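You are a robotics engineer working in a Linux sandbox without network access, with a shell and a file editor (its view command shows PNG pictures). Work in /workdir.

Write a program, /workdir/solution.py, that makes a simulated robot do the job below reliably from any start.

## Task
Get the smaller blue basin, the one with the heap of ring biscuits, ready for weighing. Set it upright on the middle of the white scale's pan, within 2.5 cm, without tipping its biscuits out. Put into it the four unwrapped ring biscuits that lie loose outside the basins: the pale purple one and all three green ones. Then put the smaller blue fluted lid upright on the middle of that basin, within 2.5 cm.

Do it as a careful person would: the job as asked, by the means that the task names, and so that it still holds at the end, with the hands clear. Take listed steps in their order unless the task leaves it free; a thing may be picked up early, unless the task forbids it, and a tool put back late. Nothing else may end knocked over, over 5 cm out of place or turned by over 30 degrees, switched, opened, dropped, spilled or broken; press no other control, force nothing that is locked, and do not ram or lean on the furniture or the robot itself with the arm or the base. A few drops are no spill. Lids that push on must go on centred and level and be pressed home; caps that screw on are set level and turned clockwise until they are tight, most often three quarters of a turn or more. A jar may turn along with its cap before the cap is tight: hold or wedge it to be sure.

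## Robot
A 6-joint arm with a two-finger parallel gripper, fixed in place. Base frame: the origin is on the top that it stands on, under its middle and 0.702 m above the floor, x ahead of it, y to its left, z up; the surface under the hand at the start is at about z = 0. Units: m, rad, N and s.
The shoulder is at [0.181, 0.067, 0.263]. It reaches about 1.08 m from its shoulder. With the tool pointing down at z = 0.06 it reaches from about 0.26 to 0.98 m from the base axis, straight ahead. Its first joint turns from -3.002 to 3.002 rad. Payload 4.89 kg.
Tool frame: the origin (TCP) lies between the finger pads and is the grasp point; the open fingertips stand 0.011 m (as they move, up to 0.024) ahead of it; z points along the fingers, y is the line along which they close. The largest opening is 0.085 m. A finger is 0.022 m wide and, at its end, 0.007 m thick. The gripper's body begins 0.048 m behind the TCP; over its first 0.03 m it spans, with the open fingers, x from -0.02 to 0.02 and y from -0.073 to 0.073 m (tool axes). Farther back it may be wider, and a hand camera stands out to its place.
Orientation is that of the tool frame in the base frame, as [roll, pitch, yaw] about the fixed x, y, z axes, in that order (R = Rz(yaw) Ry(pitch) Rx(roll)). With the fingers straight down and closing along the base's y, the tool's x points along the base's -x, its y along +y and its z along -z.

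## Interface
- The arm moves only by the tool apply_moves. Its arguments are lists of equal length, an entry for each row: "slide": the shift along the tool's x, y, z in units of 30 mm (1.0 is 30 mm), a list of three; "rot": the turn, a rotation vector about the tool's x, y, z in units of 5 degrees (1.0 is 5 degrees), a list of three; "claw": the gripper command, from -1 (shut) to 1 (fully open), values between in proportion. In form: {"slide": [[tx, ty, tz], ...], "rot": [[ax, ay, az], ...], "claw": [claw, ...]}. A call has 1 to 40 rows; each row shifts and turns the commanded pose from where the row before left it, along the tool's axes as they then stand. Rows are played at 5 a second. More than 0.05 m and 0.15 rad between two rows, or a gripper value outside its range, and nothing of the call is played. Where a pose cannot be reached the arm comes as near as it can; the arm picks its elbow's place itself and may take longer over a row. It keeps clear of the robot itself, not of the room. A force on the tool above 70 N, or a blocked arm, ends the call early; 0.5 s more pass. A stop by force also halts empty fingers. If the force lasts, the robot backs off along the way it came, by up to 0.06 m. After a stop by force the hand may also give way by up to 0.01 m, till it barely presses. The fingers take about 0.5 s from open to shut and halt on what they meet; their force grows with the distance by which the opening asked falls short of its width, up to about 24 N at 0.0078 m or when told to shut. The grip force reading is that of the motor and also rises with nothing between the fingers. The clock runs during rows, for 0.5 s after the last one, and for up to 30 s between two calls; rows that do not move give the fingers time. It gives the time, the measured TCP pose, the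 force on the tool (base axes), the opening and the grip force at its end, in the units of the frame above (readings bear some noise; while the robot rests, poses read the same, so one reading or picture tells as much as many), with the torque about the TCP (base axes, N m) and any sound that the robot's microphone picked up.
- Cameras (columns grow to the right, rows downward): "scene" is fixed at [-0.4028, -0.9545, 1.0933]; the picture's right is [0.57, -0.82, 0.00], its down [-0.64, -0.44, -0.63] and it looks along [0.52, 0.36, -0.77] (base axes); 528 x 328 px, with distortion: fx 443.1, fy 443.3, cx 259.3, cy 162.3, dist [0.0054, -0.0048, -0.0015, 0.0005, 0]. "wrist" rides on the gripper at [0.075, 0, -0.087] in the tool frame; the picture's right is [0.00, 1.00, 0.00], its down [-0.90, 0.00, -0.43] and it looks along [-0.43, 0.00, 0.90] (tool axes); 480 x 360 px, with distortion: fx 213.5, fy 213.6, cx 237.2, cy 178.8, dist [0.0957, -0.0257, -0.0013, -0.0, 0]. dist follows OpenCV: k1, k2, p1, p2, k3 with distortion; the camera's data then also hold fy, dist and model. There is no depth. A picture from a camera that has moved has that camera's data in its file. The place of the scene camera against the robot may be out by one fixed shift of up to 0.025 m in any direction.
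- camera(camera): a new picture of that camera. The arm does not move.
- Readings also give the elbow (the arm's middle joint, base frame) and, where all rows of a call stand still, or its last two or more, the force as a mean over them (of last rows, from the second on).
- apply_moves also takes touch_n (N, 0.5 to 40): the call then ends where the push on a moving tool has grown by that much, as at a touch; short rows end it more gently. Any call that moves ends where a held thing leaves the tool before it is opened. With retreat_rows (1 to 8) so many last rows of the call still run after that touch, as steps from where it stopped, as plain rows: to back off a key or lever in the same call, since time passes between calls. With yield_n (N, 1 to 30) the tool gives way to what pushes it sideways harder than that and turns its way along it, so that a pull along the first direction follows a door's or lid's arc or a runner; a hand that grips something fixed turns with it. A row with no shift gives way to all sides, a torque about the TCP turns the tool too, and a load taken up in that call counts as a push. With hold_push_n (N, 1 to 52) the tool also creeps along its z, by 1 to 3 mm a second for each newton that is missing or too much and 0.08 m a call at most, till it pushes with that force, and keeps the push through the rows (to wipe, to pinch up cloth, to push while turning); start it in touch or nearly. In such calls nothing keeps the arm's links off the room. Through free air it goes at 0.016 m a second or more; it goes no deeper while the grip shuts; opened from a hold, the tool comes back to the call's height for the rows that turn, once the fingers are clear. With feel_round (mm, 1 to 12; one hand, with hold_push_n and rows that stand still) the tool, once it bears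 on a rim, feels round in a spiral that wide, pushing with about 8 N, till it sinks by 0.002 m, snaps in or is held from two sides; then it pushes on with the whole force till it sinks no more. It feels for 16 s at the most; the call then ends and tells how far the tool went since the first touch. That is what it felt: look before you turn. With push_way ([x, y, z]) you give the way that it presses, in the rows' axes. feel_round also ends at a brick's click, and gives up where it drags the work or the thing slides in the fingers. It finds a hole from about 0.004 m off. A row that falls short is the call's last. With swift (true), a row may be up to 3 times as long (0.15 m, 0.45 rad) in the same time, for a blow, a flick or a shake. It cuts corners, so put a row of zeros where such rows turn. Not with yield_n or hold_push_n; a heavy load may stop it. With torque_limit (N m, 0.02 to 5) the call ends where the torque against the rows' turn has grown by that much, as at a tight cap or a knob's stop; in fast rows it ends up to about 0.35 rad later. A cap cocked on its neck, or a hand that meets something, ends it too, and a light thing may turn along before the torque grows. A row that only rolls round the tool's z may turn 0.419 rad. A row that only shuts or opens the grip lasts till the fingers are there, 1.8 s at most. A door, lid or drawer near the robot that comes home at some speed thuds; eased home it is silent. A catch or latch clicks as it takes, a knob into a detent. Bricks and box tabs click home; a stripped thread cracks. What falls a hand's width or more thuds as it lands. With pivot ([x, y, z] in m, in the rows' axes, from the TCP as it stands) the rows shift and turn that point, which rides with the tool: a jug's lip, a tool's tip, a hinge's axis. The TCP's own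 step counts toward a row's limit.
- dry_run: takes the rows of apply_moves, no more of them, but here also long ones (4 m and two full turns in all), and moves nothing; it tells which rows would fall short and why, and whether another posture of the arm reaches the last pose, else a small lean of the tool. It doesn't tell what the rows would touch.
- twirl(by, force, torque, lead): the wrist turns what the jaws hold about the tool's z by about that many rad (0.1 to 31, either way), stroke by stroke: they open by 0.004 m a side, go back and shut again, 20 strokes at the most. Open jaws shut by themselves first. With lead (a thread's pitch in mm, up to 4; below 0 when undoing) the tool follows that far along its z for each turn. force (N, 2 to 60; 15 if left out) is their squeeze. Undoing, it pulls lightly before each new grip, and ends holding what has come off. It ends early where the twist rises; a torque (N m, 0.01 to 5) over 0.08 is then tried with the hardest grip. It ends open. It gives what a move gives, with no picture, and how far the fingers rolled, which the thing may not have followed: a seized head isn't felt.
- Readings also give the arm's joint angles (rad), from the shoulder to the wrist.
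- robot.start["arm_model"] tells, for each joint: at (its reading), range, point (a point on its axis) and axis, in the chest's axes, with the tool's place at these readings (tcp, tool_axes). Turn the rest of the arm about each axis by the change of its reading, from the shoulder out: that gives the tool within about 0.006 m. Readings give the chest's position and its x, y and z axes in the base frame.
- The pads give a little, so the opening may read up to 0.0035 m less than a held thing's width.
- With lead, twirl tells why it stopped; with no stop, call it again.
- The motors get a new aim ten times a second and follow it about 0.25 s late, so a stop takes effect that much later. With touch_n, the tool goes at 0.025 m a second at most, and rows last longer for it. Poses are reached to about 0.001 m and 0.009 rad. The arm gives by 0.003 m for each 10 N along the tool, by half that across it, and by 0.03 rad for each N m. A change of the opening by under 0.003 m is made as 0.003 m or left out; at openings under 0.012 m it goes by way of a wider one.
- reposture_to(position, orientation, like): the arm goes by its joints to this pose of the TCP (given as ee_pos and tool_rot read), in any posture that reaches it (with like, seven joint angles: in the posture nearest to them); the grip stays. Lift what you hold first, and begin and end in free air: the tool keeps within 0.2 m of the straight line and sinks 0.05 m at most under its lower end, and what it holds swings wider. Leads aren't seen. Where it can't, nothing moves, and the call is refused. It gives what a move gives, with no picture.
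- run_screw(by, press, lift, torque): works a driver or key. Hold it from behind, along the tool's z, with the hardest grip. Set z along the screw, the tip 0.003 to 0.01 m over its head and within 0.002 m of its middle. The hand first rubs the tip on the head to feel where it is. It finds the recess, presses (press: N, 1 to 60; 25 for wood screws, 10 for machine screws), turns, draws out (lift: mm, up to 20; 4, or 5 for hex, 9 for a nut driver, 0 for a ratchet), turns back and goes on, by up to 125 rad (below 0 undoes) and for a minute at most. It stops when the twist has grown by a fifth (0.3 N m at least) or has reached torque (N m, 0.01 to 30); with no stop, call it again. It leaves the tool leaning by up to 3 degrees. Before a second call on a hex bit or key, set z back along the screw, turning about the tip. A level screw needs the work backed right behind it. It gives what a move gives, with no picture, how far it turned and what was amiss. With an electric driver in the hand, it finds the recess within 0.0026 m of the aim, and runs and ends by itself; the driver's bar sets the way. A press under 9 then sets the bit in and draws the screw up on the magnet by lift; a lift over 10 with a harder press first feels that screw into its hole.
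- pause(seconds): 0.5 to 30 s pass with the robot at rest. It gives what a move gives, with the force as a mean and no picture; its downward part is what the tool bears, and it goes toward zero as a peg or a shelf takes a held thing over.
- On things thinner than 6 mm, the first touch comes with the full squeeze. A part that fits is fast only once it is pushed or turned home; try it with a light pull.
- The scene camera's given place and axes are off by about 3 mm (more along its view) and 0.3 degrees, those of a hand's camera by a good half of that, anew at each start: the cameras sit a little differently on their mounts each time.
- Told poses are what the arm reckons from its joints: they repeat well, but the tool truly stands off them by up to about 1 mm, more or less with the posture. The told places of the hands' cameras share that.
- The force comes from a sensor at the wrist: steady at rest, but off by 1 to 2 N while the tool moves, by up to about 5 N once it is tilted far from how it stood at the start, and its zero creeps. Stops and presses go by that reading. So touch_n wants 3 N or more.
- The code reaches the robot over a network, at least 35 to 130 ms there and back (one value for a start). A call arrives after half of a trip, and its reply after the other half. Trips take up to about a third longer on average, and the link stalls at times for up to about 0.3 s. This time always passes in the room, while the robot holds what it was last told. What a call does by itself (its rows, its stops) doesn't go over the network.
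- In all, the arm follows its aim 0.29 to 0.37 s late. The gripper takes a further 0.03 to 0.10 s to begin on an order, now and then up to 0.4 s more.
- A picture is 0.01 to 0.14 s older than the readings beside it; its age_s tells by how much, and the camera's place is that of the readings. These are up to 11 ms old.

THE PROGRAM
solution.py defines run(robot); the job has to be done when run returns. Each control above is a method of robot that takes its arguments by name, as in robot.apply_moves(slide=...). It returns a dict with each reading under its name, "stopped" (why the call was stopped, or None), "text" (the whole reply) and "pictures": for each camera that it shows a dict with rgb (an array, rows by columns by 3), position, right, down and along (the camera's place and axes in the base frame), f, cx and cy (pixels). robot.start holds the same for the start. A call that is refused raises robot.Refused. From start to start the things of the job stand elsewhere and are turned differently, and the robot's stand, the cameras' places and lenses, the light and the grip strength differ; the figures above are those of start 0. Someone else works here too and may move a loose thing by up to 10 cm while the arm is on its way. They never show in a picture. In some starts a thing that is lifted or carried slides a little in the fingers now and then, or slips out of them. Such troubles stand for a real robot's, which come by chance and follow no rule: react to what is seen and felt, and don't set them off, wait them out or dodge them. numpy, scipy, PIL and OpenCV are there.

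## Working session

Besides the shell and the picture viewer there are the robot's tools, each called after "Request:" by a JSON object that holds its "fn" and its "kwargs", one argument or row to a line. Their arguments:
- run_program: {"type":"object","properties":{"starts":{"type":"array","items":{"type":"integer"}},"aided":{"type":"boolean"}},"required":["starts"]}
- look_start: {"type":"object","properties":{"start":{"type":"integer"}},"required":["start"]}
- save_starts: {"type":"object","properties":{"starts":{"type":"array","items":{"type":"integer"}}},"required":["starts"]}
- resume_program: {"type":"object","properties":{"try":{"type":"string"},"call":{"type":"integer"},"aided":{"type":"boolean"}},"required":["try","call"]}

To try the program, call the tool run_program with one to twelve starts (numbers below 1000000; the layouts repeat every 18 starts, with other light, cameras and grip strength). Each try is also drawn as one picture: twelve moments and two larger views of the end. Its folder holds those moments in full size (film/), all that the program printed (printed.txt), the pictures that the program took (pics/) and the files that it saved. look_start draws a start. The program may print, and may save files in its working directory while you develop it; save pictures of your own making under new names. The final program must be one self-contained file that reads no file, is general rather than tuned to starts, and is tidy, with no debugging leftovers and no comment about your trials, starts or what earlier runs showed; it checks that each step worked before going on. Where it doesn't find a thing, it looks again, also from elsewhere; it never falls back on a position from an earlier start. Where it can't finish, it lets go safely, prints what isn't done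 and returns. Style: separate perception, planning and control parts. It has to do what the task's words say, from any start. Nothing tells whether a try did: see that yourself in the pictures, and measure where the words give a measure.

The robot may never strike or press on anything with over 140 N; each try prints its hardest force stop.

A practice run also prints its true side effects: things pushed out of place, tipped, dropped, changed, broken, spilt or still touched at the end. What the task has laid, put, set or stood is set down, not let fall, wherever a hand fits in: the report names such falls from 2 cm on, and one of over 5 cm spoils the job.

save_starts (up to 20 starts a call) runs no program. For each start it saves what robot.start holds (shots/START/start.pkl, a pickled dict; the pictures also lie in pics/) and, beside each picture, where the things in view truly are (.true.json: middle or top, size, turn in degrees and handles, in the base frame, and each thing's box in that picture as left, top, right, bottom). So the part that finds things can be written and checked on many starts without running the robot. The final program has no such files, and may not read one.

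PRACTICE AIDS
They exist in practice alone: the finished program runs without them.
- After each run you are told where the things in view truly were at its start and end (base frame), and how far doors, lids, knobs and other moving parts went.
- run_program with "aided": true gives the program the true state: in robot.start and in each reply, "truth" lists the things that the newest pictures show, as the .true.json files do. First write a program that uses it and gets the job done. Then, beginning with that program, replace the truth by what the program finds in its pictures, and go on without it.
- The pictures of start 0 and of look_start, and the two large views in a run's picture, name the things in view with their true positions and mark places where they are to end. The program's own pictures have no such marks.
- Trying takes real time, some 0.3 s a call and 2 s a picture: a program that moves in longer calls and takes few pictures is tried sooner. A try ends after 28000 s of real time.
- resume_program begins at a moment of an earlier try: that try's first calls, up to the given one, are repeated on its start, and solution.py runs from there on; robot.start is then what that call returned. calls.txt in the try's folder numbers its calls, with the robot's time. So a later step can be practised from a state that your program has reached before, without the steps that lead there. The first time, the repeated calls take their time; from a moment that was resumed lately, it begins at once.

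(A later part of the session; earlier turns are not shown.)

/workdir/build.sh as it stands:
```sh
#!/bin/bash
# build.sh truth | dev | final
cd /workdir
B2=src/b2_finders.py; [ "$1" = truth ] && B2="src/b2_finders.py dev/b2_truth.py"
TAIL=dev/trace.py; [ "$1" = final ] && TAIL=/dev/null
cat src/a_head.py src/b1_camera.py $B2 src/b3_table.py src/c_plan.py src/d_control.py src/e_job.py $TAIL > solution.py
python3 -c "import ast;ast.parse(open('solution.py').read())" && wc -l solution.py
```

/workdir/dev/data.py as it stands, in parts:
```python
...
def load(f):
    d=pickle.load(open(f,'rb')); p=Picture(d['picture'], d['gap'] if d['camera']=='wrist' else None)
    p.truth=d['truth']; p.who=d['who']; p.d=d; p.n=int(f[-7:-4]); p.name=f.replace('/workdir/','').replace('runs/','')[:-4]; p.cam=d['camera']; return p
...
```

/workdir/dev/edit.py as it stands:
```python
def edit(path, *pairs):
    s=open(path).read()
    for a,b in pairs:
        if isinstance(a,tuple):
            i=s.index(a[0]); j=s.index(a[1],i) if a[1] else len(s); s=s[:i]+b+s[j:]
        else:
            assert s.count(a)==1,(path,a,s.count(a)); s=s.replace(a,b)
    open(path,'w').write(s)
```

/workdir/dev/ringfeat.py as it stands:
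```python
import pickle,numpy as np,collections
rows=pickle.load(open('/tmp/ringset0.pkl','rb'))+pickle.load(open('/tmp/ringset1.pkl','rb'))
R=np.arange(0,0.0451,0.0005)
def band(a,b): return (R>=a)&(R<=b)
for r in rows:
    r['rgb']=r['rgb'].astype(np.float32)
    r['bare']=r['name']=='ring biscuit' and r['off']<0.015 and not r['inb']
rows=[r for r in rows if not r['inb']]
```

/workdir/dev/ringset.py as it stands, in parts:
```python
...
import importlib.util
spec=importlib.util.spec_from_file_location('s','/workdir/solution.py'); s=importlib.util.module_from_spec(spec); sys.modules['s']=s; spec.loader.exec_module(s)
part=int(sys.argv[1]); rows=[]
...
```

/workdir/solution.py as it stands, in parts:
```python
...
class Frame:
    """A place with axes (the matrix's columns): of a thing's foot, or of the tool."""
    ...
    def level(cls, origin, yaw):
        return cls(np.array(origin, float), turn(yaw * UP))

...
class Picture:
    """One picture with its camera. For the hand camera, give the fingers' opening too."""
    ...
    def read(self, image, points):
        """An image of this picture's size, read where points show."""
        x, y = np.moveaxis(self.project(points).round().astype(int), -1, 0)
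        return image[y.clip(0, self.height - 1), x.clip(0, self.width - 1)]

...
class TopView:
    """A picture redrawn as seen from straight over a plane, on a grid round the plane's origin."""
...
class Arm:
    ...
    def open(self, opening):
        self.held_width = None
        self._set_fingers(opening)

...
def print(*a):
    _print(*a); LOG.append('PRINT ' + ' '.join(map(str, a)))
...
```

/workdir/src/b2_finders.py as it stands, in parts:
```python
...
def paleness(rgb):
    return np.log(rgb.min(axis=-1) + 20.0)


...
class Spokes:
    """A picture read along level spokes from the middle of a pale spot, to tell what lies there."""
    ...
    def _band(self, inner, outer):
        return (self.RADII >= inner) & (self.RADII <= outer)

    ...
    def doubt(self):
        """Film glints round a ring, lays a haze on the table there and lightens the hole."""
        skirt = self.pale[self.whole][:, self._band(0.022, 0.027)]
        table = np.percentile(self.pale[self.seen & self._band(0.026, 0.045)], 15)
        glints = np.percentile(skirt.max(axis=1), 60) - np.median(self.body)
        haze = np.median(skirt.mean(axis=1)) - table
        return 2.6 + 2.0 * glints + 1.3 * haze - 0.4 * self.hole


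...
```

```bash
cd /workdir && cat >> dev/ringfeat.py <<'EOF'
import cv2,sys,importlib.util
spec=importlib.util.spec_from_file_location('s','/workdir/solution.py'); s=importlib.util.module_from_spec(spec); sys.modules['s']=s; spec.loader.exec_module(s)
rows=[r for r in rows if not r['name'].startswith('small')]
for r in rows: r['bare']=r['bare'] and r['true'][2]<0.02
def tile(r,text):
    P=pickle.load(open(r['file'],'rb')); pic=s.Picture(P['picture'],P['gap'] if P['camera']=='wrist' else None)
    v=s.TopView(pic,s.Frame.level(r['middle'],0.0),0.05,0.0007); im=np.clip(v.rgb,0,255).astype(np.uint8)[...,::-1].copy()
    cv2.putText(im,text,(2,12),0,0.4,(0,255,255),1); cv2.putText(im,r['file'].split('start')[1].replace('.pkl',''),(2,138),0,0.4,(0,255,255),1); return im
def sheet(path,ims,cols=10):
    h,w=ims[0].shape[:2]; M=np.zeros(((len(ims)+cols-1)//cols*h,cols*w,3),np.uint8)
    for k,i in enumerate(ims): M[k//cols*h:k//cols*h+h,k%cols*w:k%cols*w+w]=i
    cv2.imwrite(path,M)
EOF
python3 - <<'EOF'
exec(open('/workdir/dev/ringfeat.py').read())
near=[r for r in rows if r['cam']=='wrist' and r['dist']<0.36]
B=sorted([r for r in near if r['bare']],key=lambda r:-r['doubt']); W=sorted([r for r in near if not r['bare']],key=lambda r:r['doubt'])
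print(len(B),np.percentile([r['doubt'] for r in B],[0,5,50,90,95,99,100]).round(2)); print(len(W),np.percentile([r['doubt'] for r in W],[0,1,5,50,95,100]).round(2))
sheet('view/a.png',[tile(r,f"{r['doubt']:.2f} {r['dist']:.2f}") for r in B[:30]]+[tile(r,f"{r['doubt']:.2f} {r['name'][:9]}") for r in W[:40]])
EOF
```

```text
916 [-2.27 -1.41  0.12  0.67  0.83  1.14  1.63]
204 [0.59 1.15 1.51 2.17 2.94 3.36]
```

View /workdir/view/a.png

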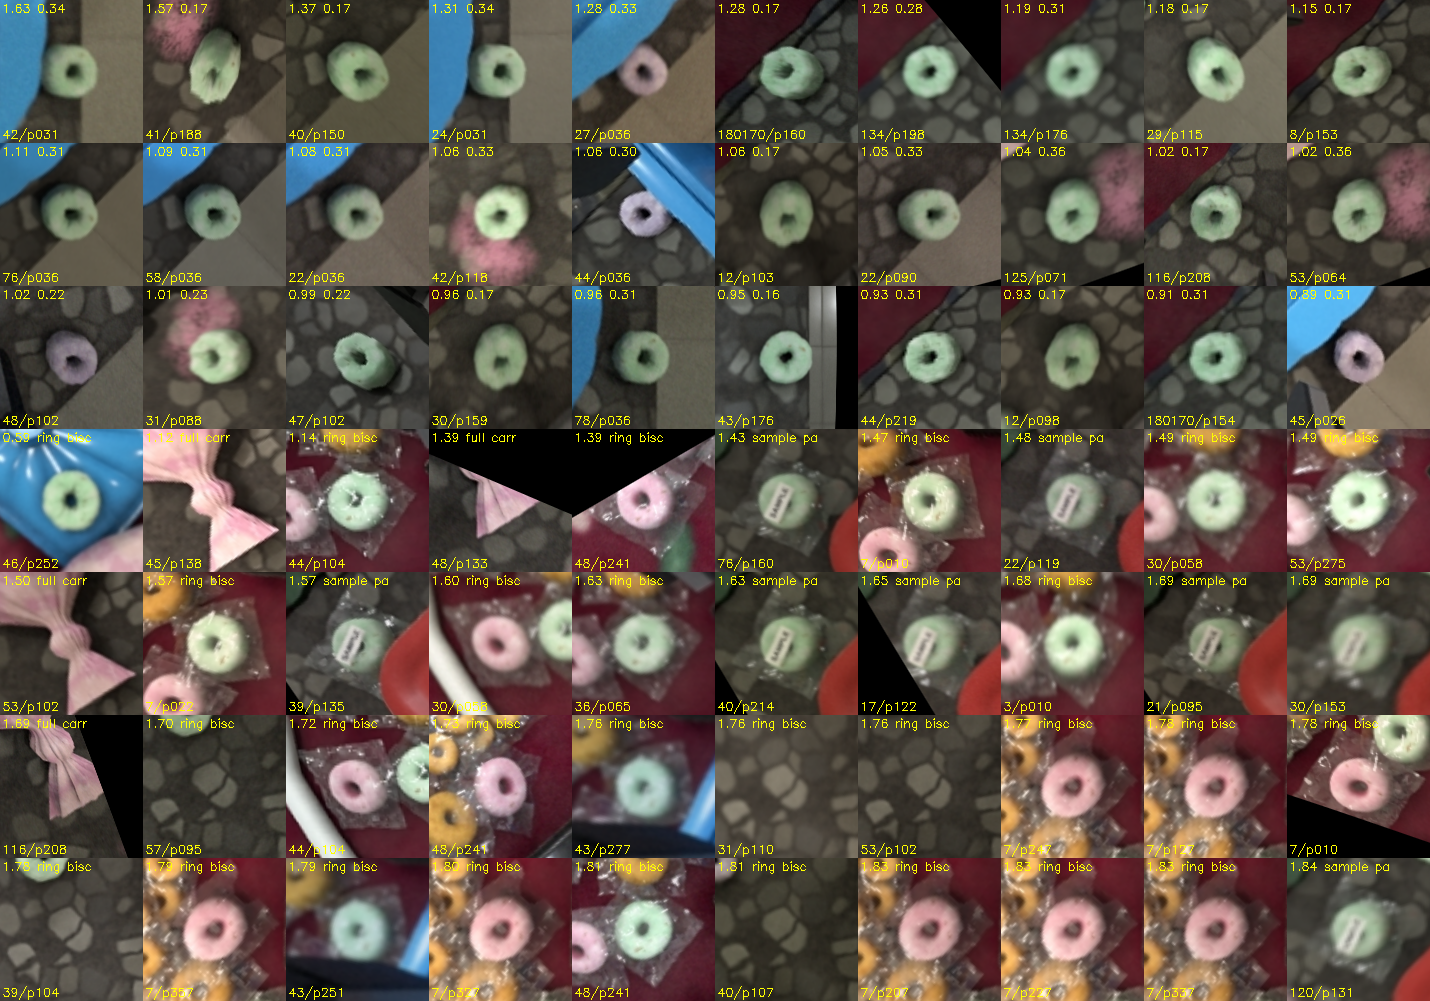

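```bash
cd /workdir && cat >> dev/ringfeat.py <<'EOF'
from scipy import ndimage
def feats(r):
    rgb,seen,whole=r['rgb'],r['seen'],r['whole']
    pale=np.log(rgb.min(-1)+20); lum=np.log(rgb.mean(-1)+20)
    body=np.median(pale[:,band(.008,.013)].mean(1))
    holemin=pale[:,band(0,.005)].min()
    skirt=pale[whole][:,band(.022,.027)]
    table=np.percentile(pale[seen&band(.026,.045)],15)
    f={}
    f['glints']=np.percentile(skirt.max(1),60)-body
    f['haze']=np.median(skirt.mean(1))-table
    f['hole']=body-holemin
    f['hole_vs_skirt']=holemin-np.median(skirt.mean(1))
    f['hole_vs_table']=holemin-table
    ok=seen[:,band(.022,.045)].all(1)
    if ok.sum()<6: ok=whole
    f['haze_spoke']=np.median(pale[ok][:,band(.022,.027)].mean(1)-pale[ok][:,band(.027,.045)].min(1))
    f['haze_spoke2']=np.median(pale[ok][:,band(.022,.027)].mean(1)-pale[ok][:,band(.036,.045)].mean(1))
    f['haze_spoke3']=np.percentile(pale[ok][:,band(.022,.027)].mean(1)-pale[ok][:,band(.030,.045)].min(1),30)
    for w in (7,11,15):
        op=ndimage.grey_opening(pale,size=(1,w)); th=(pale-op)
        t=th[whole][:,band(.021,.036)]
        f[f'ridge{w}']=np.percentile(t.max(1),70); f[f'ridgem{w}']=t.mean()
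        lin=np.exp(pale)-np.exp(op); tl=lin[whole][:,band(.021,.036)]/np.exp(body)
        f[f'lridge{w}']=np.percentile(tl.max(1),75)
    # angular top hat
    op=ndimage.grey_opening(pale,size=(3,1),mode='wrap'); th=(np.exp(pale)-np.exp(op))/np.exp(body)
    f['aridge']=np.percentile(th[whole][:,band(.022,.034)].max(1),75)
    f['skirt_body']=np.median(skirt.mean(1))-body
    f['skirt20']=np.percentile(skirt.mean(1),20)-body
    f['g20']=np.percentile(skirt.max(1),25)-body
    f['g85']=np.percentile(skirt.max(1),85)-body
    f['near_haze']=np.percentile(pale[whole][:,band(.020,.024)].min(1),30)-body
    f['near_haze_t']=np.percentile(pale[whole][:,band(.020,.024)].min(1),30)-table
    sk=rgb[whole][:,band(.022,.027)].mean(1)+5; f['red']=np.median(np.log(sk[:,0]/sk[:,1]))
    return f
EOF
python3 - <<'EOF'
exec(open('/workdir/dev/ringfeat.py').read())
S=[r for r in rows if r['cam']=='wrist' and r['dist']<0.6 and not (r['name']=='ring biscuit' and r['off']<0.015 and not r['bare'])]
F=[feats(r) for r in S]; y=np.array([not r['bare'] for r in S]); near=np.array([r['dist']<0.36 for r in S])
pickle.dump((S,F,y,near),open('/tmp/feat.pkl','wb'))
print(len(S),y.sum(),(y&near).sum())
from scipy.stats import rankdata
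def auc(x,y): r=rankdata(x); return (r[y].mean()-(y.sum()+1)/2)/(~y).sum()
for k in F[0]:
    x=np.array([f[k] for f in F]); print(f'{k:14s}',round(auc(x,y),3),round(auc(x[near],y[near]),3),'bare',np.percentile(x[~y&near],[1,50,99]).round(2),'wrapped',np.percentile(x[y&near],[1,50,99]).round(2))
EOF
```

```text
2236 640 203
glints         0.985 0.987 bare [-1.84 -0.86 -0.5 ] wrapped [-0.7  -0.31 -0.02]
haze           0.911 0.883 bare [-0.05  0.09  0.5 ] wrapped [0.07 0.35 0.83]
hole           0.024 0.001 bare [1.16 2.12 2.43] wrapped [0.25 0.43 1.11]
hole_vs_skirt  0.842 0.967 bare [-1.49 -1.07 -0.01] wrapped [-0.44 -0.01  0.63]
hole_vs_table  0.925 0.982 bare [-1.39 -1.    0.31] wrapped [-0.1   0.34  1.04]
haze_spoke     0.907 0.906 bare [-0.05  0.06  0.3 ] wrapped [0.02 0.31 0.73]
haze_spoke2    0.886 0.903 bare [-0.33 -0.07  0.13] wrapped [-0.26  0.16  0.36]
haze_spoke3    0.875 0.911 bare [-0.17 -0.02  0.16] wrapped [-0.15  0.21  0.53]
ridge7         0.634 0.706 bare [0.02 0.04 0.12] wrapped [0.01 0.06 0.17]
ridgem7        0.598 0.702 bare [0.   0.01 0.02] wrapped [0.   0.01 0.02]
lridge7        0.798 0.912 bare [0.01 0.02 0.05] wrapped [0.01 0.04 0.17]
ridge11        0.665 0.712 bare [0.04 0.07 0.15] wrapped [0.01 0.09 0.29]
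ridgem11       0.629 0.677 bare [0.01 0.01 0.03] wrapped [0.   0.02 0.04]
lridge11       0.823 0.908 bare [0.01 0.03 0.07] wrapped [0.01 0.07 0.27]
ridge15        0.657 0.675 bare [0.05 0.09 0.2 ] wrapped [0.01 0.11 0.34]
ridgem15       0.62 0.626 bare [0.01 0.02 0.05] wrapped [0.   0.02 0.05]
lridge15       0.822 0.897 bare [0.01 0.04 0.09] wrapped [0.01 0.08 0.33]
aridge         0.894 0.899 bare [0.01 0.06 0.15] wrapped [0.01 0.14 0.31]
skirt_body     0.981 0.979 bare [-2.02 -0.99 -0.72] wrapped [-0.95 -0.46 -0.28]
skirt20        0.937 0.942 bare [-2.24 -1.09 -0.92] wrapped [-1.34 -0.72 -0.42]
g20            0.982 0.968 bare [-2.11 -1.   -0.81] wrapped [-1.14 -0.53 -0.25]
g85            0.981 0.987 bare [-1.72 -0.71 -0.3 ] wrapped [-0.54 -0.07  0.18]
near_haze      0.988 0.984 bare [-2.26 -1.2  -0.99] wrapped [-1.26 -0.67 -0.38]
near_haze_t    0.935 0.94 bare [-0.34 -0.12  0.33] wrapped [-0.2   0.23  0.69]
red            0.888 0.862 bare [-2.02  0.03  0.13] wrapped [-0.07  0.15  0.32]
```

```bash
cd /workdir && python3 - <<'EOF'
import pickle,numpy as np,itertools
from scipy.optimize import minimize
S,F,y,near=pickle.load(open('/tmp/feat.pkl','rb'))
names=list(F[0]); X=np.array([[f[k] for k in names] for f in F])
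who=np.array([r['who'] for r in S])
def fit(Xs,ys,l2=0.02):
    mu,sd=Xs.mean(0),Xs.std(0); Z=(Xs-mu)/sd; s=np.where(ys,1,-1); w8=np.where(ys,0.5/ys.mean(),0.5/(1-ys.mean()))
    f=lambda w:(w8*np.maximum(0,1-s*(Z@w[1:]+w[0]))**2).sum()+l2*len(ys)/100*(w[1:]**2).sum()*10
    w=minimize(f,np.zeros(Z.shape[1]+1),method='BFGS').x
    return np.r_[w[0]-(w[1:]*mu/sd).sum(),w[1:]/sd],f(w)
for label,m in (('near',near),('all',near|True)):
  res=[]
  for n in (2,3):
    for c in itertools.combinations(range(len(names)),n):
        if n==3 and names.index('hole') not in c: continue
        w,l=fit(X[m][:,c],y[m]); z=X[m][:,c]@w[1:]+w[0]
        res.append((l,[names[i] for i in c],w.round(2),np.sort(z[~y[m]])[-4:].round(2),np.sort(z[y[m]])[:4].round(2)))
  res.sort(key=lambda r:r[0]); print(label)
  for r in [r for r in res if len(r[1])==2][:4]+res[:10]: print(round(r[0],1),*r[1:])
EOF
```

```text
near
15.6 ['hole', 'haze_spoke'] [ 1.85 -2.4   4.27] [-0.03  0.18  0.27  1.01] [0.6  0.65 0.66 0.66]
16.1 ['hole', 'near_haze_t'] [ 2.29 -2.32  3.05] [-0.11  0.31  0.46  0.98] [0.49 0.53 0.58 0.64]
17.2 ['hole_vs_table', 'near_haze'] [3.3  2.09 3.15] [-0.21  0.    0.05  0.43] [0.44 0.56 0.69 0.7 ]
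18.0 ['hole', 'haze_spoke3'] [ 2.41 -2.37  4.72] [-0.02  0.01  0.26  0.57] [0.15 0.39 0.48 0.6 ]
8.7 ['hole', 'haze_spoke3', 'lridge7'] [ 1.45 -2.22  3.47 24.94] [-0.38 -0.33 -0.1  -0.08] [0.7  0.71 0.82 0.84]
9.0 ['hole', 'haze_spoke3', 'lridge11'] [ 1.45 -2.22  3.15 15.78] [-0.37 -0.34 -0.15 -0.11] [0.6  0.7  0.74 0.85]
9.4 ['hole', 'haze_spoke3', 'lridge15'] [ 1.47 -2.26  3.27 11.69] [-0.36 -0.32 -0.14 -0.11] [0.42 0.73 0.75 0.86]
10.1 ['hole', 'lridge11', 'near_haze_t'] [ 1.6  -2.22 12.55  2.23] [-0.33 -0.2   0.    0.11] [0.36 0.69 0.8  0.88]
10.3 ['hole', 'lridge7', 'near_haze_t'] [ 1.63 -2.23 19.82  2.27] [-0.24 -0.17  0.06  0.17] [0.4  0.66 0.77 0.83]
10.3 ['hole', 'lridge15', 'near_haze_t'] [ 1.64 -2.28  9.8   2.3 ] [-0.37 -0.2   0.06  0.1 ] [0.36 0.74 0.81 0.87]
10.4 ['glints', 'hole', 'haze_spoke'] [ 2.36  1.79 -1.95  4.5 ] [-0.24  0.1   0.16  0.16] [0.68 0.71 0.79 0.79]
10.5 ['hole', 'haze_spoke', 'lridge11'] [ 1.26 -2.28  3.2  13.47] [-0.16 -0.07 -0.06  0.16] [0.53 0.75 0.81 0.81]
10.6 ['hole', 'haze_spoke', 'lridge15'] [ 1.23 -2.33  3.44 10.34] [-0.15 -0.08 -0.05  0.17] [0.54 0.74 0.76 0.79]
10.6 ['hole', 'g85', 'near_haze_t'] [ 2.34 -1.55  1.98  3.05] [-0.32 -0.04  0.11  0.79] [0.6  0.6  0.74 0.8 ]
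all
97.1 ['hole_vs_table', 'skirt_body'] [4.54 2.21 5.55] [0.89 0.89 1.18 1.79] [0.01 0.19 0.23 0.27]
101.9 ['g85', 'near_haze_t'] [1.86 5.1  3.92] [0.77 1.32 1.72 3.3 ] [0.01 0.01 0.17 0.18]
125.6 ['glints', 'hole_vs_table'] [3.63 5.55 1.7 ] [0.91 1.15 1.66 2.68] [-0.24  0.15  0.18  0.2 ]
126.7 ['glints', 'near_haze_t'] [2.51 4.41 3.34] [0.64 0.86 0.99 1.93] [-1.5  -0.65 -0.55 -0.47]
54.2 ['hole', 'haze_spoke', 'skirt_body'] [ 3.98 -1.79  4.13  3.52] [0.53 0.61 0.74 2.13] [-0.18  0.23  0.38  0.4 ]
60.5 ['hole', 'aridge', 'near_haze_t'] [ 0.61 -2.33 16.24  2.28] [0.7  0.74 0.78 1.19] [-0.56 -0.04  0.06  0.33]
61.6 ['haze', 'hole', 'skirt_body'] [ 3.49  3.46 -1.73  3.23] [0.84 0.86 1.18 2.25] [0.09 0.22 0.33 0.35]
61.7 ['hole', 'aridge', 'near_haze'] [ 4.18 -2.15 19.8   3.54] [0.23 0.31 0.31 1.36] [-0.39  0.33  0.35  0.37]
62.2 ['haze', 'hole', 'skirt20'] [ 3.57  3.8  -1.73  2.95] [0.85 0.87 1.22 1.88] [-0.3  -0.    0.09  0.22]
62.6 ['hole', 'haze_spoke', 'g85'] [ 2.09 -1.26  3.58  3.31] [1.25 1.36 1.38 3.22] [0.32 0.38 0.43 0.47]
63.0 ['hole', 'lridge11', 'near_haze_t'] [ 0.87 -2.43 37.79  2.5 ] [0.51 0.8  0.83 1.09] [-0.45  0.04  0.17  0.22]
63.2 ['hole', 'g85', 'near_haze_t'] [ 2.33 -1.03  3.58  2.84] [0.63 1.29 1.33 2.79] [0.22 0.35 0.36 0.41]
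63.7 ['glints', 'hole', 'haze_spoke'] [ 3.18  3.7  -1.45  3.66] [0.56 0.99 1.34 2.69] [0.09 0.29 0.33 0.36]
65.8 ['haze', 'hole', 'near_haze'] [ 3.66  3.48 -1.81  2.89] [0.9  0.94 1.28 1.89] [-0.21 -0.04  0.08  0.2 ]
```

```bash
cd /workdir && python3 - <<'EOF'
exec(open('/workdir/dev/ringfeat.py').read())
S=[r for r in rows if not (r['name']=='ring biscuit' and r['off']<0.015 and not r['bare'])]
F=[feats(r) for r in S]; y=np.array([not r['bare'] for r in S])
px=np.array([r['dist']/(443 if r['cam']=='scene' else 213.5)*1000 for r in S]); cam=np.array([r['cam'] for r in S])
pickle.dump((S,F,y,px,cam),open('/tmp/feat2.pkl','wb'))
EOF
python3 - <<'EOF'
import pickle,numpy as np
S,F,y,px,cam=pickle.load(open('/tmp/feat2.pkl','rb'))
g=lambda k:np.array([f[k] for f in F])
forms={'old':2.6+2*g('glints')+1.3*g('haze')-0.4*g('hole'),
 'A':3.98-1.79*g('hole')+4.13*g('haze_spoke')+3.52*g('skirt_body'),
 'B':2.36+1.79*g('glints')-1.95*g('hole')+4.5*g('haze_spoke'),
 'C':3.18+3.7*g('glints')-1.45*g('hole')+3.66*g('haze_spoke'),'hole':g('hole')}
for name,z in forms.items():
    print(name)
    for lab,m in [('glance',(cam=='wrist')&(px<1.1)),('1.1-1.7',(cam=='wrist')&(px>=1.1)&(px<1.7)),('1.7-2.3',(cam=='wrist')&(px>=1.7)&(px<2.3)),('2.3-2.8',(cam=='wrist')&(px>=2.3)&(px<2.8)),('>2.8',(cam=='wrist')&(px>=2.8)),('scene',cam=='scene')]:
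        print(f'  {lab:8s} bare',(m&~y).sum(),np.percentile(z[m&~y],[0,50,90,99,100]).round(2),' other',(m&y).sum(),np.percentile(z[m&y],[0,1,10,50,100]).round(2) if (m&y).any() else '')
EOF
```

```text
old
  glance   bare 296 [-2.15  0.18  0.73  1.19  1.57]  other 45 [1.69 1.8  2.02 2.48 3.36]
  1.1-1.7  bare 622 [-2.27  0.1   0.56  1.09  1.63]  other 166 [1.12 1.3  1.68 2.03 3.2 ]
  1.7-2.3  bare 134 [-2.19  0.02  0.59  1.26  1.65]  other 110 [1.47 1.5  1.67 1.96 3.01]
  2.3-2.8  bare 535 [-2.03  0.25  0.78  1.31  2.36]  other 308 [1.25 1.35 1.56 1.96 3.44]
  >2.8     bare 357 [-1.35  0.7   1.41  1.78  1.87]  other 1642 [1.12 1.45 1.68 2.07 3.71]
  scene    bare 242 [-1.03  0.48  1.26  1.71  2.01]  other 553 [-0.39 -0.19  0.29  2.12  3.63]
A
  glance   bare 296 [-7.97 -3.02 -1.86 -0.48  0.44]  other 45 [-0.17  0.1   1.66  2.8   4.15]
  1.1-1.7  bare 622 [-7.51 -3.06 -2.02 -0.91 -0.47]  other 166 [0.4  0.5  1.22 2.14 3.78]
  1.7-2.3  bare 134 [-7.49 -3.33 -1.32 -0.19  0.3 ]  other 110 [0.63 0.81 1.14 2.19 3.69]
  2.3-2.8  bare 535 [-7.18 -2.43 -0.86 -0.19  2.13]  other 308 [0.23 0.51 0.92 1.72 4.15]
  >2.8     bare 357 [-6.08 -1.08  0.36  1.63  2.01]  other 1642 [-0.88  0.53  1.02  1.89  5.32]
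  scene    bare 242 [-5.45 -1.82  0.23  1.17  1.36]  other 553 [-4.1  -3.92 -2.35  2.2   5.38]
B
  glance   bare 296 [-5.83 -3.06 -1.99 -0.23  0.16]  other 45 [0.81 0.87 1.32 2.36 3.43]
  1.1-1.7  bare 622 [-5.41 -3.08 -2.   -0.99 -0.59]  other 166 [0.67 0.75 1.18 1.96 3.43]
  1.7-2.3  bare 134 [-5.34 -2.73 -0.84  1.28  2.01]  other 110 [0.42 0.63 1.21 2.26 3.5 ]
  2.3-2.8  bare 535 [-5.02 -2.14 -0.66  0.76  3.27]  other 308 [0.45 0.49 0.91 1.62 3.93]
  >2.8     bare 357 [-4.1  -0.79  0.57  1.71  1.93]  other 1642 [-0.37  0.26  0.81  1.57  4.96]
  scene    bare 242 [-3.88 -1.28  0.48  1.87  2.21]  other 553 [-3.56 -2.68 -1.9   1.82  4.91]
C
  glance   bare 296 [-7.62 -2.79 -1.65 -0.25  0.26]  other 45 [0.75 0.78 1.52 2.77 4.26]
  1.1-1.7  bare 622 [-7.35 -2.87 -1.83 -0.63 -0.16]  other 166 [0.09 0.46 1.13 2.04 3.96]
  1.7-2.3  bare 134 [-7.22 -3.   -1.38  0.51  1.33]  other 110 [0.38 0.68 1.07 2.08 3.71]
  2.3-2.8  bare 535 [-6.75 -2.34 -0.95  0.28  2.69]  other 308 [0.32 0.45 0.84 1.53 4.48]
  >2.8     bare 357 [-5.59 -1.04  0.29  1.5   1.8 ]  other 1642 [-0.35  0.44  0.97  1.74  5.22]
  scene    bare 242 [-5.08 -1.74  0.17  1.12  1.21]  other 553 [-3.86 -3.01 -2.34  2.03  5.  ]
hole
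  glance   bare 296 [0.92 2.15 2.3  2.46 2.52]  other 45 [0.25 0.25 0.27 0.34 0.65]
  1.1-1.7  bare 622 [1.02 2.1  2.27 2.42 2.48]  other 166 [0.25 0.25 0.28 0.54 1.57]
  1.7-2.3  bare 134 [0.68 1.82 2.23 2.33 2.38]  other 110 [0.25 0.26 0.39 0.96 1.26]
  2.3-2.8  bare 535 [0.58 1.56 2.2  2.38 2.49]  other 308 [0.25 0.26 0.33 0.7  1.27]
  >2.8     bare 357 [0.28 1.05 1.55 2.12 2.32]  other 1642 [0.25 0.26 0.32 0.65 1.44]
  scene    bare 242 [0.32 1.27 2.16 2.33 2.4 ]  other 553 [0.25 0.26 0.3  0.61 2.14]
```

```bash
cd /workdir && python3 - <<'EOF'
exec(open('/workdir/dev/ringfeat.py').read())
S,F,y,px,cam=pickle.load(open('/tmp/feat2.pkl','rb'))
g=lambda k:np.array([f[k] for f in F])
forms={'D':2.5+1.2*g('skirt_body')+1.9*g('haze_spoke')-0.85*g('hole'),
'E':2.3+1.1*g('glints')+1.9*g('haze_spoke')-0.85*g('hole'),
'F':2.2+1.0*g('glints')+2.0*g('haze_spoke')-0.8*g('hole'),
'G':2.2+1.0*g('glints')+2.0*g('haze_spoke3')-0.7*g('hole'),
}
for name,z in forms.items():
    print(name)
    for lab,m in [('glance',(cam=='wrist')&(px<1.1)),('1.1-1.7',(cam=='wrist')&(px>=1.1)&(px<1.7)),('1.7-2.3',(cam=='wrist')&(px>=1.7)&(px<2.3)),('2.3-2.8',(cam=='wrist')&(px>=2.3)&(px<2.8)),('>2.8',(cam=='wrist')&(px>=2.8)),('scene',cam=='scene')]:
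        print(f'  {lab:8s} bare',(m&~y).sum(),np.percentile(z[m&~y],[0,50,90,99,100]).round(2),' other',(m&y).sum(),np.percentile(z[m&y],[0,1,10,50,100]).round(2) if (m&y).any() else '')
z=forms['F']; m=(cam=='wrist')&(px<1.7)&(px>=1.1)
iB=[i for i in np.argsort(-z) if m[i] and not y[i]][:20]; iW=[i for i in np.argsort(z) if m[i] and y[i]][:20]
m=(cam=='wrist')&(px>=1.7)&(px<2.8); iF=[i for i in np.argsort(-z) if m[i] and not y[i]][:20]
sheet('view/a.png',[tile(S[i],f"{z[i]:.2f} {S[i]['dist']:.2f} {S[i]['who'][:7]}") for i in iB+iW+iF])
EOF
```

```text
D
  glance   bare 296 [-2.14 -0.37  0.12  0.74  1.14]  other 45 [0.99 1.11 1.68 2.12 2.65]
  1.1-1.7  bare 622 [-1.93 -0.39  0.08  0.54  0.71]  other 166 [1.25 1.27 1.55 1.86 2.56]
  1.7-2.3  bare 134 [-1.93 -0.4   0.44  1.1   1.32]  other 110 [1.24 1.35 1.51 1.96 2.56]
  2.3-2.8  bare 535 [-1.8  -0.08  0.66  1.07  2.07]  other 308 [1.12 1.23 1.4  1.73 2.76]
  >2.8     bare 357 [-1.36  0.56  1.16  1.73  1.86]  other 1642 [0.71 1.17 1.4  1.76 3.29]
  scene    bare 242 [-1.08  0.24  1.14  1.56  1.63]  other 553 [-0.56 -0.46  0.02  1.92  3.27]
E
  glance   bare 296 [-1.91 -0.33  0.17  0.95  1.15]  other 45 [1.49 1.49 1.75 2.21 2.76]
  1.1-1.7  bare 622 [-1.73 -0.35  0.15  0.64  0.78]  other 166 [1.29 1.36 1.64 1.98 2.71]
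  1.7-2.3  bare 134 [-1.69 -0.24  0.6   1.51  1.86]  other 110 [1.25 1.4  1.58 2.07 2.71]
  2.3-2.8  bare 535 [-1.49  0.03  0.73  1.37  2.47]  other 308 [1.26 1.31 1.48 1.79 2.92]
  >2.8     bare 357 [-1.07  0.66  1.26  1.83  1.94]  other 1642 [0.88 1.22 1.47 1.82 3.35]
  scene    bare 242 [-0.88  0.39  1.24  1.81  1.91]  other 553 [-0.58 -0.21  0.07  1.94  3.31]
F
  glance   bare 296 [-1.69 -0.23  0.25  0.98  1.17]  other 45 [1.44 1.45 1.71 2.17 2.7 ]
  1.1-1.7  bare 622 [-1.52 -0.25  0.22  0.72  0.84]  other 166 [1.36 1.39 1.62 1.99 2.67]
  1.7-2.3  bare 134 [-1.48 -0.14  0.65  1.6   1.91]  other 110 [1.27 1.41 1.64 2.11 2.69]
  2.3-2.8  bare 535 [-1.29  0.1   0.76  1.4   2.53]  other 308 [1.27 1.32 1.53 1.81 2.89]
  >2.8     bare 357 [-0.86  0.7   1.27  1.82  1.94]  other 1642 [0.94 1.23 1.47 1.81 3.34]
  scene    bare 242 [-0.72  0.46  1.28  1.86  1.99]  other 553 [-0.49 -0.12  0.17  1.94  3.34]
G
  glance   bare 296 [-1.79 -0.19  0.24  0.75  1.02]  other 45 [1.27 1.27 1.47 2.02 2.48]
  1.1-1.7  bare 622 [-1.47 -0.19  0.21  0.58  0.83]  other 166 [0.97 1.14 1.48 1.9  2.44]
  1.7-2.3  bare 134 [-1.44 -0.13  0.56  1.32  1.68]  other 110 [0.96 1.   1.35 1.82 2.4 ]
  2.3-2.8  bare 535 [-1.42  0.09  0.69  1.27  2.06]  other 308 [0.46 0.85 1.22 1.61 2.56]
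  >2.8     bare 357 [-0.89  0.64  1.14  1.62  1.75]  other 1642 [0.45 0.92 1.21 1.6  3.24]
  scene    bare 242 [-0.81  0.36  1.19  1.59  1.7 ]  other 553 [-0.53 -0.07  0.12  1.71  2.93]
```

View /workdir/view/a.png

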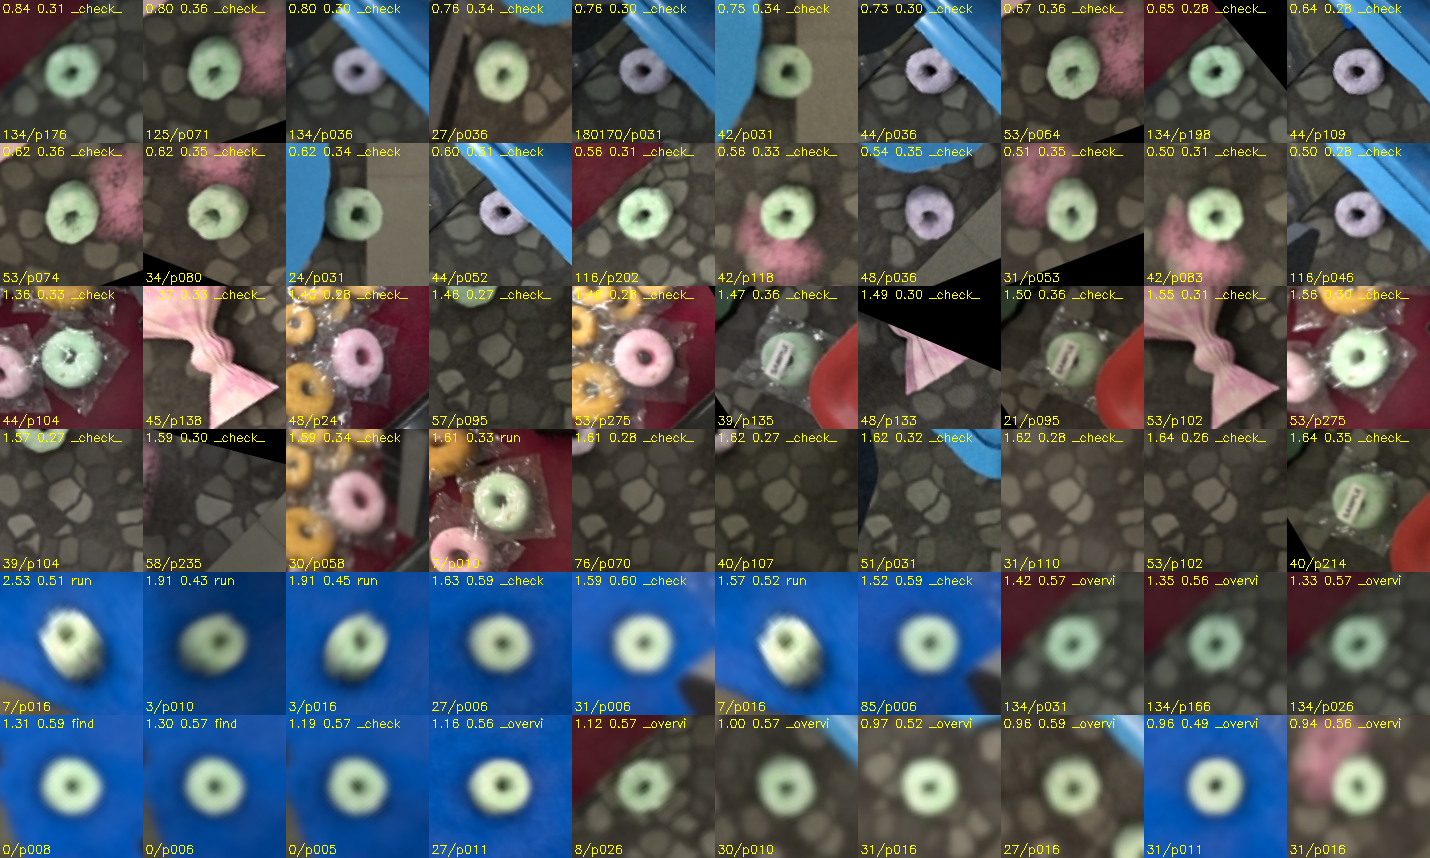

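```bash
cd /workdir && python3 - <<'EOF'
import sys; sys.path.insert(0,'dev')
from edit import edit
edit('src/b2_finders.py',('''        """Film glints round a ring, lays a haze on the table there and lightens the hole."""
        skirt = self.pale[self.whole][:, self._band(0.022, 0.027)]
        table = np.percentile(self.pale[self.seen & self._band(0.026, 0.045)], 15)
        glints = np.percentile(skirt.max(axis=1), 60) - np.median(self.body)
        haze = np.median(skirt.mean(axis=1)) - table
        return 2.6 + 2.0 * glints + 1.3 * haze - 0.4 * self.hole
''','''        """Film lightens a ring's hole, and the skirt round it both against the ring and against the table beyond."""
        pale = np.where(self.seen, self.pale, np.inf)[self.whole]
        skirt = pale[:, self._band(0.022, 0.027)].mean(axis=1)
        haze = np.median(skirt - pale[:, self._band(0.0265, 0.045)].min(axis=1))
        return 2.45 + 1.2 * (np.median(skirt) - np.median(self.body)) + 1.9 * haze - 0.85 * self.hole
'''))
EOF
./build.sh dev; python3 - <<'EOF'
exec(open('/workdir/dev/ringfeat.py').read())
S,F,y,px,cam=pickle.load(open('/tmp/feat2.pkl','rb'))
def doubt(r):
    sp=s.Spokes.__new__(s.Spokes); sp.rgb,sp.seen,sp.whole=r['rgb'],r['seen'],r['whole']; sp.pale=s.paleness(sp.rgb)
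    sp.body=sp.pale[:,sp._band(.008,.013)].mean(1); sp.hole=np.median(sp.body)-sp.pale[:,sp._band(0,.005)].min(); return sp.doubt
z=np.array([doubt(r) for r in S]); print(np.isfinite(z).all())
for lab,m in [('glance',(cam=='wrist')&(px<1.1)),('1.1-1.7',(cam=='wrist')&(px>=1.1)&(px<1.7)),('1.7-2.3',(cam=='wrist')&(px>=1.7)&(px<2.3)),('2.3-2.8',(cam=='wrist')&(px>=2.3)&(px<2.8)),('>2.8',(cam=='wrist')&(px>=2.8)),('scene',cam=='scene')]:
    print(f'  {lab:8s} bare',(m&~y).sum(),np.percentile(z[m&~y],[0,50,90,99,100]).round(2),' other',(m&y).sum(),np.percentile(z[m&y],[0,1,10,50,100]).round(2) if (m&y).any() else '')
m=(cam=='wrist'); iW=[i for i in np.argsort(z) if m[i] and y[i]][:30]
m=(cam=='scene'); iS=[i for i in np.argsort(z) if m[i] and y[i] and S[i]['name']!='ring biscuit'][:20]
sheet('view/a.png',[tile(S[i],f"{z[i]:.2f} {S[i]['dist']:.2f} {S[i]['name'][:7]}") for i in iW+iS])
EOF
```

```text
1756 solution.py
True
  glance   bare 296 [-2.18 -0.42  0.07  0.69  1.09]  other 45 [1.07 1.1  1.65 2.08 2.59]
  1.1-1.7  bare 622 [-1.98 -0.44  0.03  0.41  0.66]  other 166 [1.2  1.22 1.45 1.78 2.51]
  1.7-2.3  bare 134 [-2.   -0.45  0.39  1.05  1.27]  other 110 [1.23 1.23 1.48 1.83 2.47]
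  2.3-2.8  bare 535 [-1.91 -0.12  0.6   1.    2.02]  other 308 [1.03 1.1  1.32 1.66 2.71]
  >2.8     bare 357 [-1.41  0.51  1.1   1.68  1.81]  other 1642 [0.66 1.13 1.35 1.71 3.24]
  scene    bare 242 [-1.13  0.2   1.09  1.51  1.58]  other 553 [-0.59 -0.51 -0.03  1.87  3.22]
```

View /workdir/view/a.png

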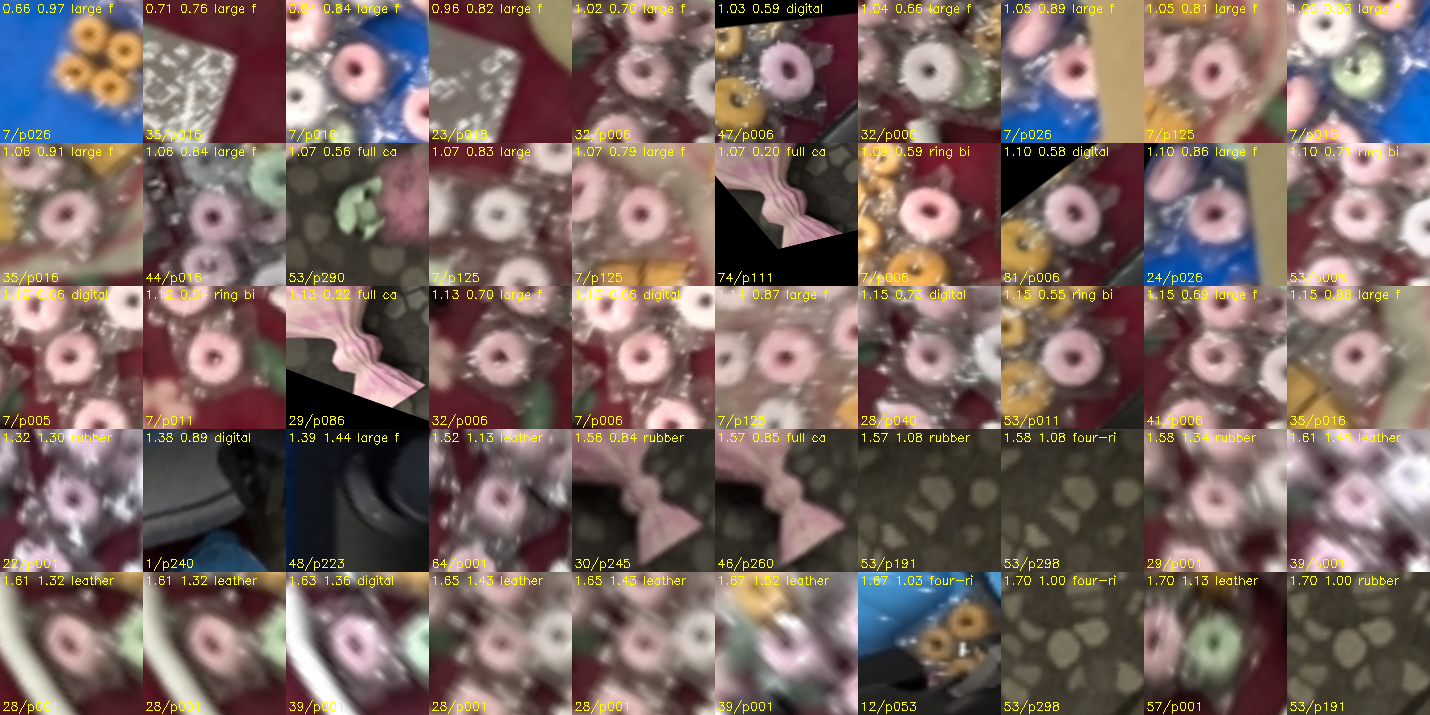

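```bash
cd /workdir && cat > /tmp/fit4.py <<'EOF'
import pickle,numpy as np,itertools
from scipy.optimize import minimize
S,F,y,px,cam=pickle.load(open('/tmp/feat2.pkl','rb'))
names=list(F[0]); X=np.array([[f[k] for k in names] for f in F])
who=np.array([r['who'] for r in S])
use=(cam=='wrist')&(px>=1.1)&(px<4)
close=use&(px<1.7)
wt=np.where(close,4.0,1.0)*np.where(px>2.8,0.3,1)
def fit(c):
    Xs,ys,w8=X[use][:,c],y[use],wt[use]
    mu,sd=Xs.mean(0),Xs.std(0); Z=np.c_[np.ones(len(ys)),(Xs-mu)/sd]; s=np.where(ys,1,-1)
    def f(w):
        h=np.maximum(0,1-s*(Z@w)); return (w8*h**2).sum()+8*(w[1:]**2).sum(), -2*Z.T@(w8*h*s)+16*np.r_[0,w[1:]]
    r=minimize(f,np.zeros(Z.shape[1]),jac=True,method='L-BFGS-B'); w=r.x
    return np.r_[w[0]-(w[1:]*mu/sd).sum(),w[1:]/sd],r.fun
res=[]
h=names.index('hole')
for n in (2,3):
  for c in itertools.combinations([i for i in range(len(names)) if i!=h],n):
    c=[h,*c]; w,l=fit(c); z=X[:,c]@w[1:]+w[0]
    res.append((l,[names[i] for i in c],w.round(2),np.sort(z[~y&close])[-3:].round(2),np.sort(z[y&close])[:3].round(2),np.percentile(z[~y&use&~close],[99]).round(2),np.percentile(z[y&use&~close],[0,1]).round(2)))
res.sort(key=lambda r:r[0])
for r in [r for r in res if len(r[1])==3][:5]+res[:14]: print(round(r[0],1),*r[1:])
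EOF
python3 /tmp/fit4.py
```

```text
116.6 ['hole', 'aridge', 'near_haze'] [ 3.54 -1.75 20.49  3.45] [-0.91 -0.78 -0.25] [0.15 0.4  0.41] [0.58] [-1.23  0.27]
119.3 ['hole', 'haze_spoke', 'skirt_body'] [ 3.44 -1.6   4.18  3.31] [-0.68 -0.62 -0.5 ] [0.13 0.24 0.34] [0.81] [-1.07  0.34]
122.4 ['hole', 'haze_spoke', 'g85'] [ 2.06 -1.2   3.63  3.58] [-0.76 -0.68 -0.5 ] [0.37 0.42 0.45] [0.82] [-0.06  0.33]
126.1 ['hole', 'aridge', 'skirt_body'] [ 3.74 -1.85 19.75  4.08] [-0.46 -0.32 -0.12] [0.15 0.37 0.43] [0.74] [-0.41  0.21]
126.3 ['hole', 'g85', 'near_haze_t'] [ 2.2  -0.92  3.81  3.02] [-0.68 -0.66 -0.63] [0.27 0.28 0.36] [0.77] [-0.11  0.33]
65.1 ['hole', 'haze_spoke', 'aridge', 'skirt_body'] [ 2.11 -1.67  2.66 12.56  2.55] [-0.92 -0.91 -0.59] [0.29 0.48 0.65] [0.48] [-0.55  0.53]
70.2 ['hole', 'glints', 'haze_spoke', 'aridge'] [ 1.76 -1.52  2.89  2.63 11.93] [-0.9  -0.84 -0.61] [0.23 0.52 0.52] [0.43] [-0.06  0.54]
71.8 ['hole', 'haze', 'aridge', 'skirt20'] [ 2.01 -1.71  2.45 12.81  2.21] [-0.97 -0.75 -0.45] [-0.12  0.2   0.33] [0.37] [-0.38  0.48]
71.9 ['hole', 'aridge', 'skirt_body', 'near_haze_t'] [ 2.   -1.61 13.55  2.28  2.05] [-0.95 -0.77 -0.52] [-0.13  0.11  0.32] [0.38] [-0.46  0.52]
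72.3 ['hole', 'haze', 'aridge', 'near_haze'] [ 1.86 -1.63  2.15 13.43  2.12] [-0.98 -0.77 -0.54] [-0.13  0.1   0.27] [0.39] [-0.42  0.52]
73.2 ['hole', 'lridge11', 'g85', 'near_haze_t'] [ 1.54 -1.28 20.9   3.    2.49] [-0.8  -0.73 -0.69] [0.2  0.26 0.82] [0.38] [-0.3   0.27]
73.4 ['hole', 'aridge', 'g85', 'near_haze_t'] [ 1.23 -1.18 10.46  2.88  2.4 ] [-0.88 -0.69 -0.69] [0.08 0.11 0.41] [0.31] [0.09 0.44]
73.8 ['hole', 'haze_spoke', 'lridge11', 'skirt_body'] [ 2.56 -1.9   2.99 22.31  2.53] [-0.83 -0.73 -0.31] [0.58 0.58 0.93] [0.43] [-0.26  0.32]
74.2 ['hole', 'glints', 'aridge', 'near_haze_t'] [ 1.7  -1.44  2.68 13.13  2.  ] [-0.8  -0.79 -0.52] [-0.2   0.21  0.33] [0.41] [0.09 0.58]
74.7 ['hole', 'haze', 'aridge', 'skirt_body'] [ 1.85 -1.66  2.42 12.47  2.43] [-0.76 -0.66 -0.21] [0.17 0.23 0.41] [0.46] [-0.18  0.46]
74.8 ['hole', 'lridge11', 'skirt_body', 'near_haze_t'] [ 2.5  -1.77 25.81  2.4   2.25] [-0.77 -0.64 -0.55] [0.09 0.12 0.57] [0.41] [-0.23  0.42]
75.1 ['hole', 'haze', 'lridge11', 'near_haze'] [ 2.37 -1.78  2.34 25.64  2.26] [-0.78 -0.63 -0.55] [0.09 0.11 0.53] [0.37] [-0.2   0.41]
75.3 ['hole', 'lridge7', 'g85', 'near_haze_t'] [ 1.65 -1.31 30.51  3.01  2.52] [-0.78 -0.71 -0.49] [0.29 0.35 0.78] [0.43] [-0.32  0.3 ]
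75.4 ['hole', 'haze', 'lridge11', 'skirt20'] [ 2.53 -1.89  2.58 24.34  2.34] [-0.67 -0.65 -0.49] [0.11 0.24 0.57] [0.35] [-0.16  0.36]
```

```bash
cd /workdir && python3 - <<'EOF'
import sys; sys.path.insert(0,'dev')
from edit import edit
edit('src/b2_finders.py',('''        """Film lightens a ring's hole, and the skirt round it both against the ring and against the table beyond."""
        pale = np.where(self.seen, self.pale, np.inf)[self.whole]
        skirt = pale[:, self._band(0.022, 0.027)].mean(axis=1)
        haze = np.median(skirt - pale[:, self._band(0.0265, 0.045)].min(axis=1))
        return 2.45 + 1.2 * (np.median(skirt) - np.median(self.body)) + 1.9 * haze - 0.85 * self.hole
''','''        """Film lightens a ring's hole, glints round it, and there pales the table against the ring and the rest."""
        pale = self.pale - np.median(self.body)
        streaks = ndimage.white_tophat(np.exp(pale), size=(3, 1), mode="wrap")
        glints = np.percentile(streaks[self.whole][:, self._band(0.022, 0.034)].max(axis=1), 75)
        skirt = pale[self.whole][:, self._band(0.022, 0.027)].mean(axis=1)
        table = np.where(self.seen, pale, np.inf)[self.whole][:, self._band(0.0265, 0.045)].min(axis=1)
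        return 2.1 - 0.85 * self.hole + 6.3 * glints + 1.3 * (np.median(skirt) + np.median(skirt - table))
'''))
EOF
./build.sh dev; cat > /tmp/chk.py <<'EOF'
exec(open('/workdir/dev/ringfeat.py').read())
S,F,y,px,cam=pickle.load(open('/tmp/feat2.pkl','rb'))
def doubt(r):
    sp=s.Spokes.__new__(s.Spokes); sp.rgb,sp.seen,sp.whole=r['rgb'],r['seen'],r['whole']; sp.pale=s.paleness(sp.rgb)
    sp.body=sp.pale[:,sp._band(.008,.013)].mean(1); sp.hole=np.median(sp.body)-sp.pale[:,sp._band(0,.005)].min(); return sp.doubt
z=np.array([doubt(r) for r in S]); print(np.isfinite(z).all())
for lab,m in [('glance',(cam=='wrist')&(px<1.1)),('1.1-1.7',(cam=='wrist')&(px>=1.1)&(px<1.7)),('1.7-2.3',(cam=='wrist')&(px>=1.7)&(px<2.3)),('2.3-2.8',(cam=='wrist')&(px>=2.3)&(px<2.8)),('>2.8',(cam=='wrist')&(px>=2.8)),('scene',cam=='scene')]:
    print(f'  {lab:8s} bare',(m&~y).sum(),np.percentile(z[m&~y],[0,50,90,99,100]).round(2),' other',(m&y).sum(),np.percentile(z[m&y],[0,1,10,50,100]).round(2) if (m&y).any() else '')
m=(cam=='wrist')&(px>=1.1)&(px<1.7); iW=[i for i in np.argsort(z) if m[i] and y[i]][:20]; iB=[i for i in np.argsort(-z) if m[i] and not y[i]][:10]
m=(cam=='wrist')&(px>=1.7); iS=[i for i in np.argsort(z) if m[i] and y[i]][:10]
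sheet('view/a.png',[tile(S[i],f"{z[i]:.2f} {S[i]['dist']:.2f} {S[i]['name'][:7]}") for i in iB+iW+iS])
EOF
python3 /tmp/chk.py
```

```text
1758 solution.py
True
  glance   bare 296 [-2.65 -0.4   0.21  0.9   1.44]  other 45 [1.09 1.16 1.92 2.57 4.12]
  1.1-1.7  bare 622 [-2.5  -0.48  0.    0.4   0.69]  other 166 [1.16 1.3  1.58 2.06 3.24]
  1.7-2.3  bare 134 [-2.47 -0.71  0.19  0.68  0.99]  other 110 [1.35 1.44 1.55 1.87 3.21]
  2.3-2.8  bare 535 [-2.41 -0.24  0.35  0.76  1.37]  other 308 [1.12 1.29 1.43 1.73 3.72]
  >2.8     bare 357 [-1.99  0.37  0.93  1.4   1.49]  other 1642 [0.74 1.25 1.46 1.8  3.97]
  scene    bare 242 [-1.56 -0.01  0.79  1.22  1.44]  other 553 [-1.1  -0.99 -0.15  1.98  4.  ]
```

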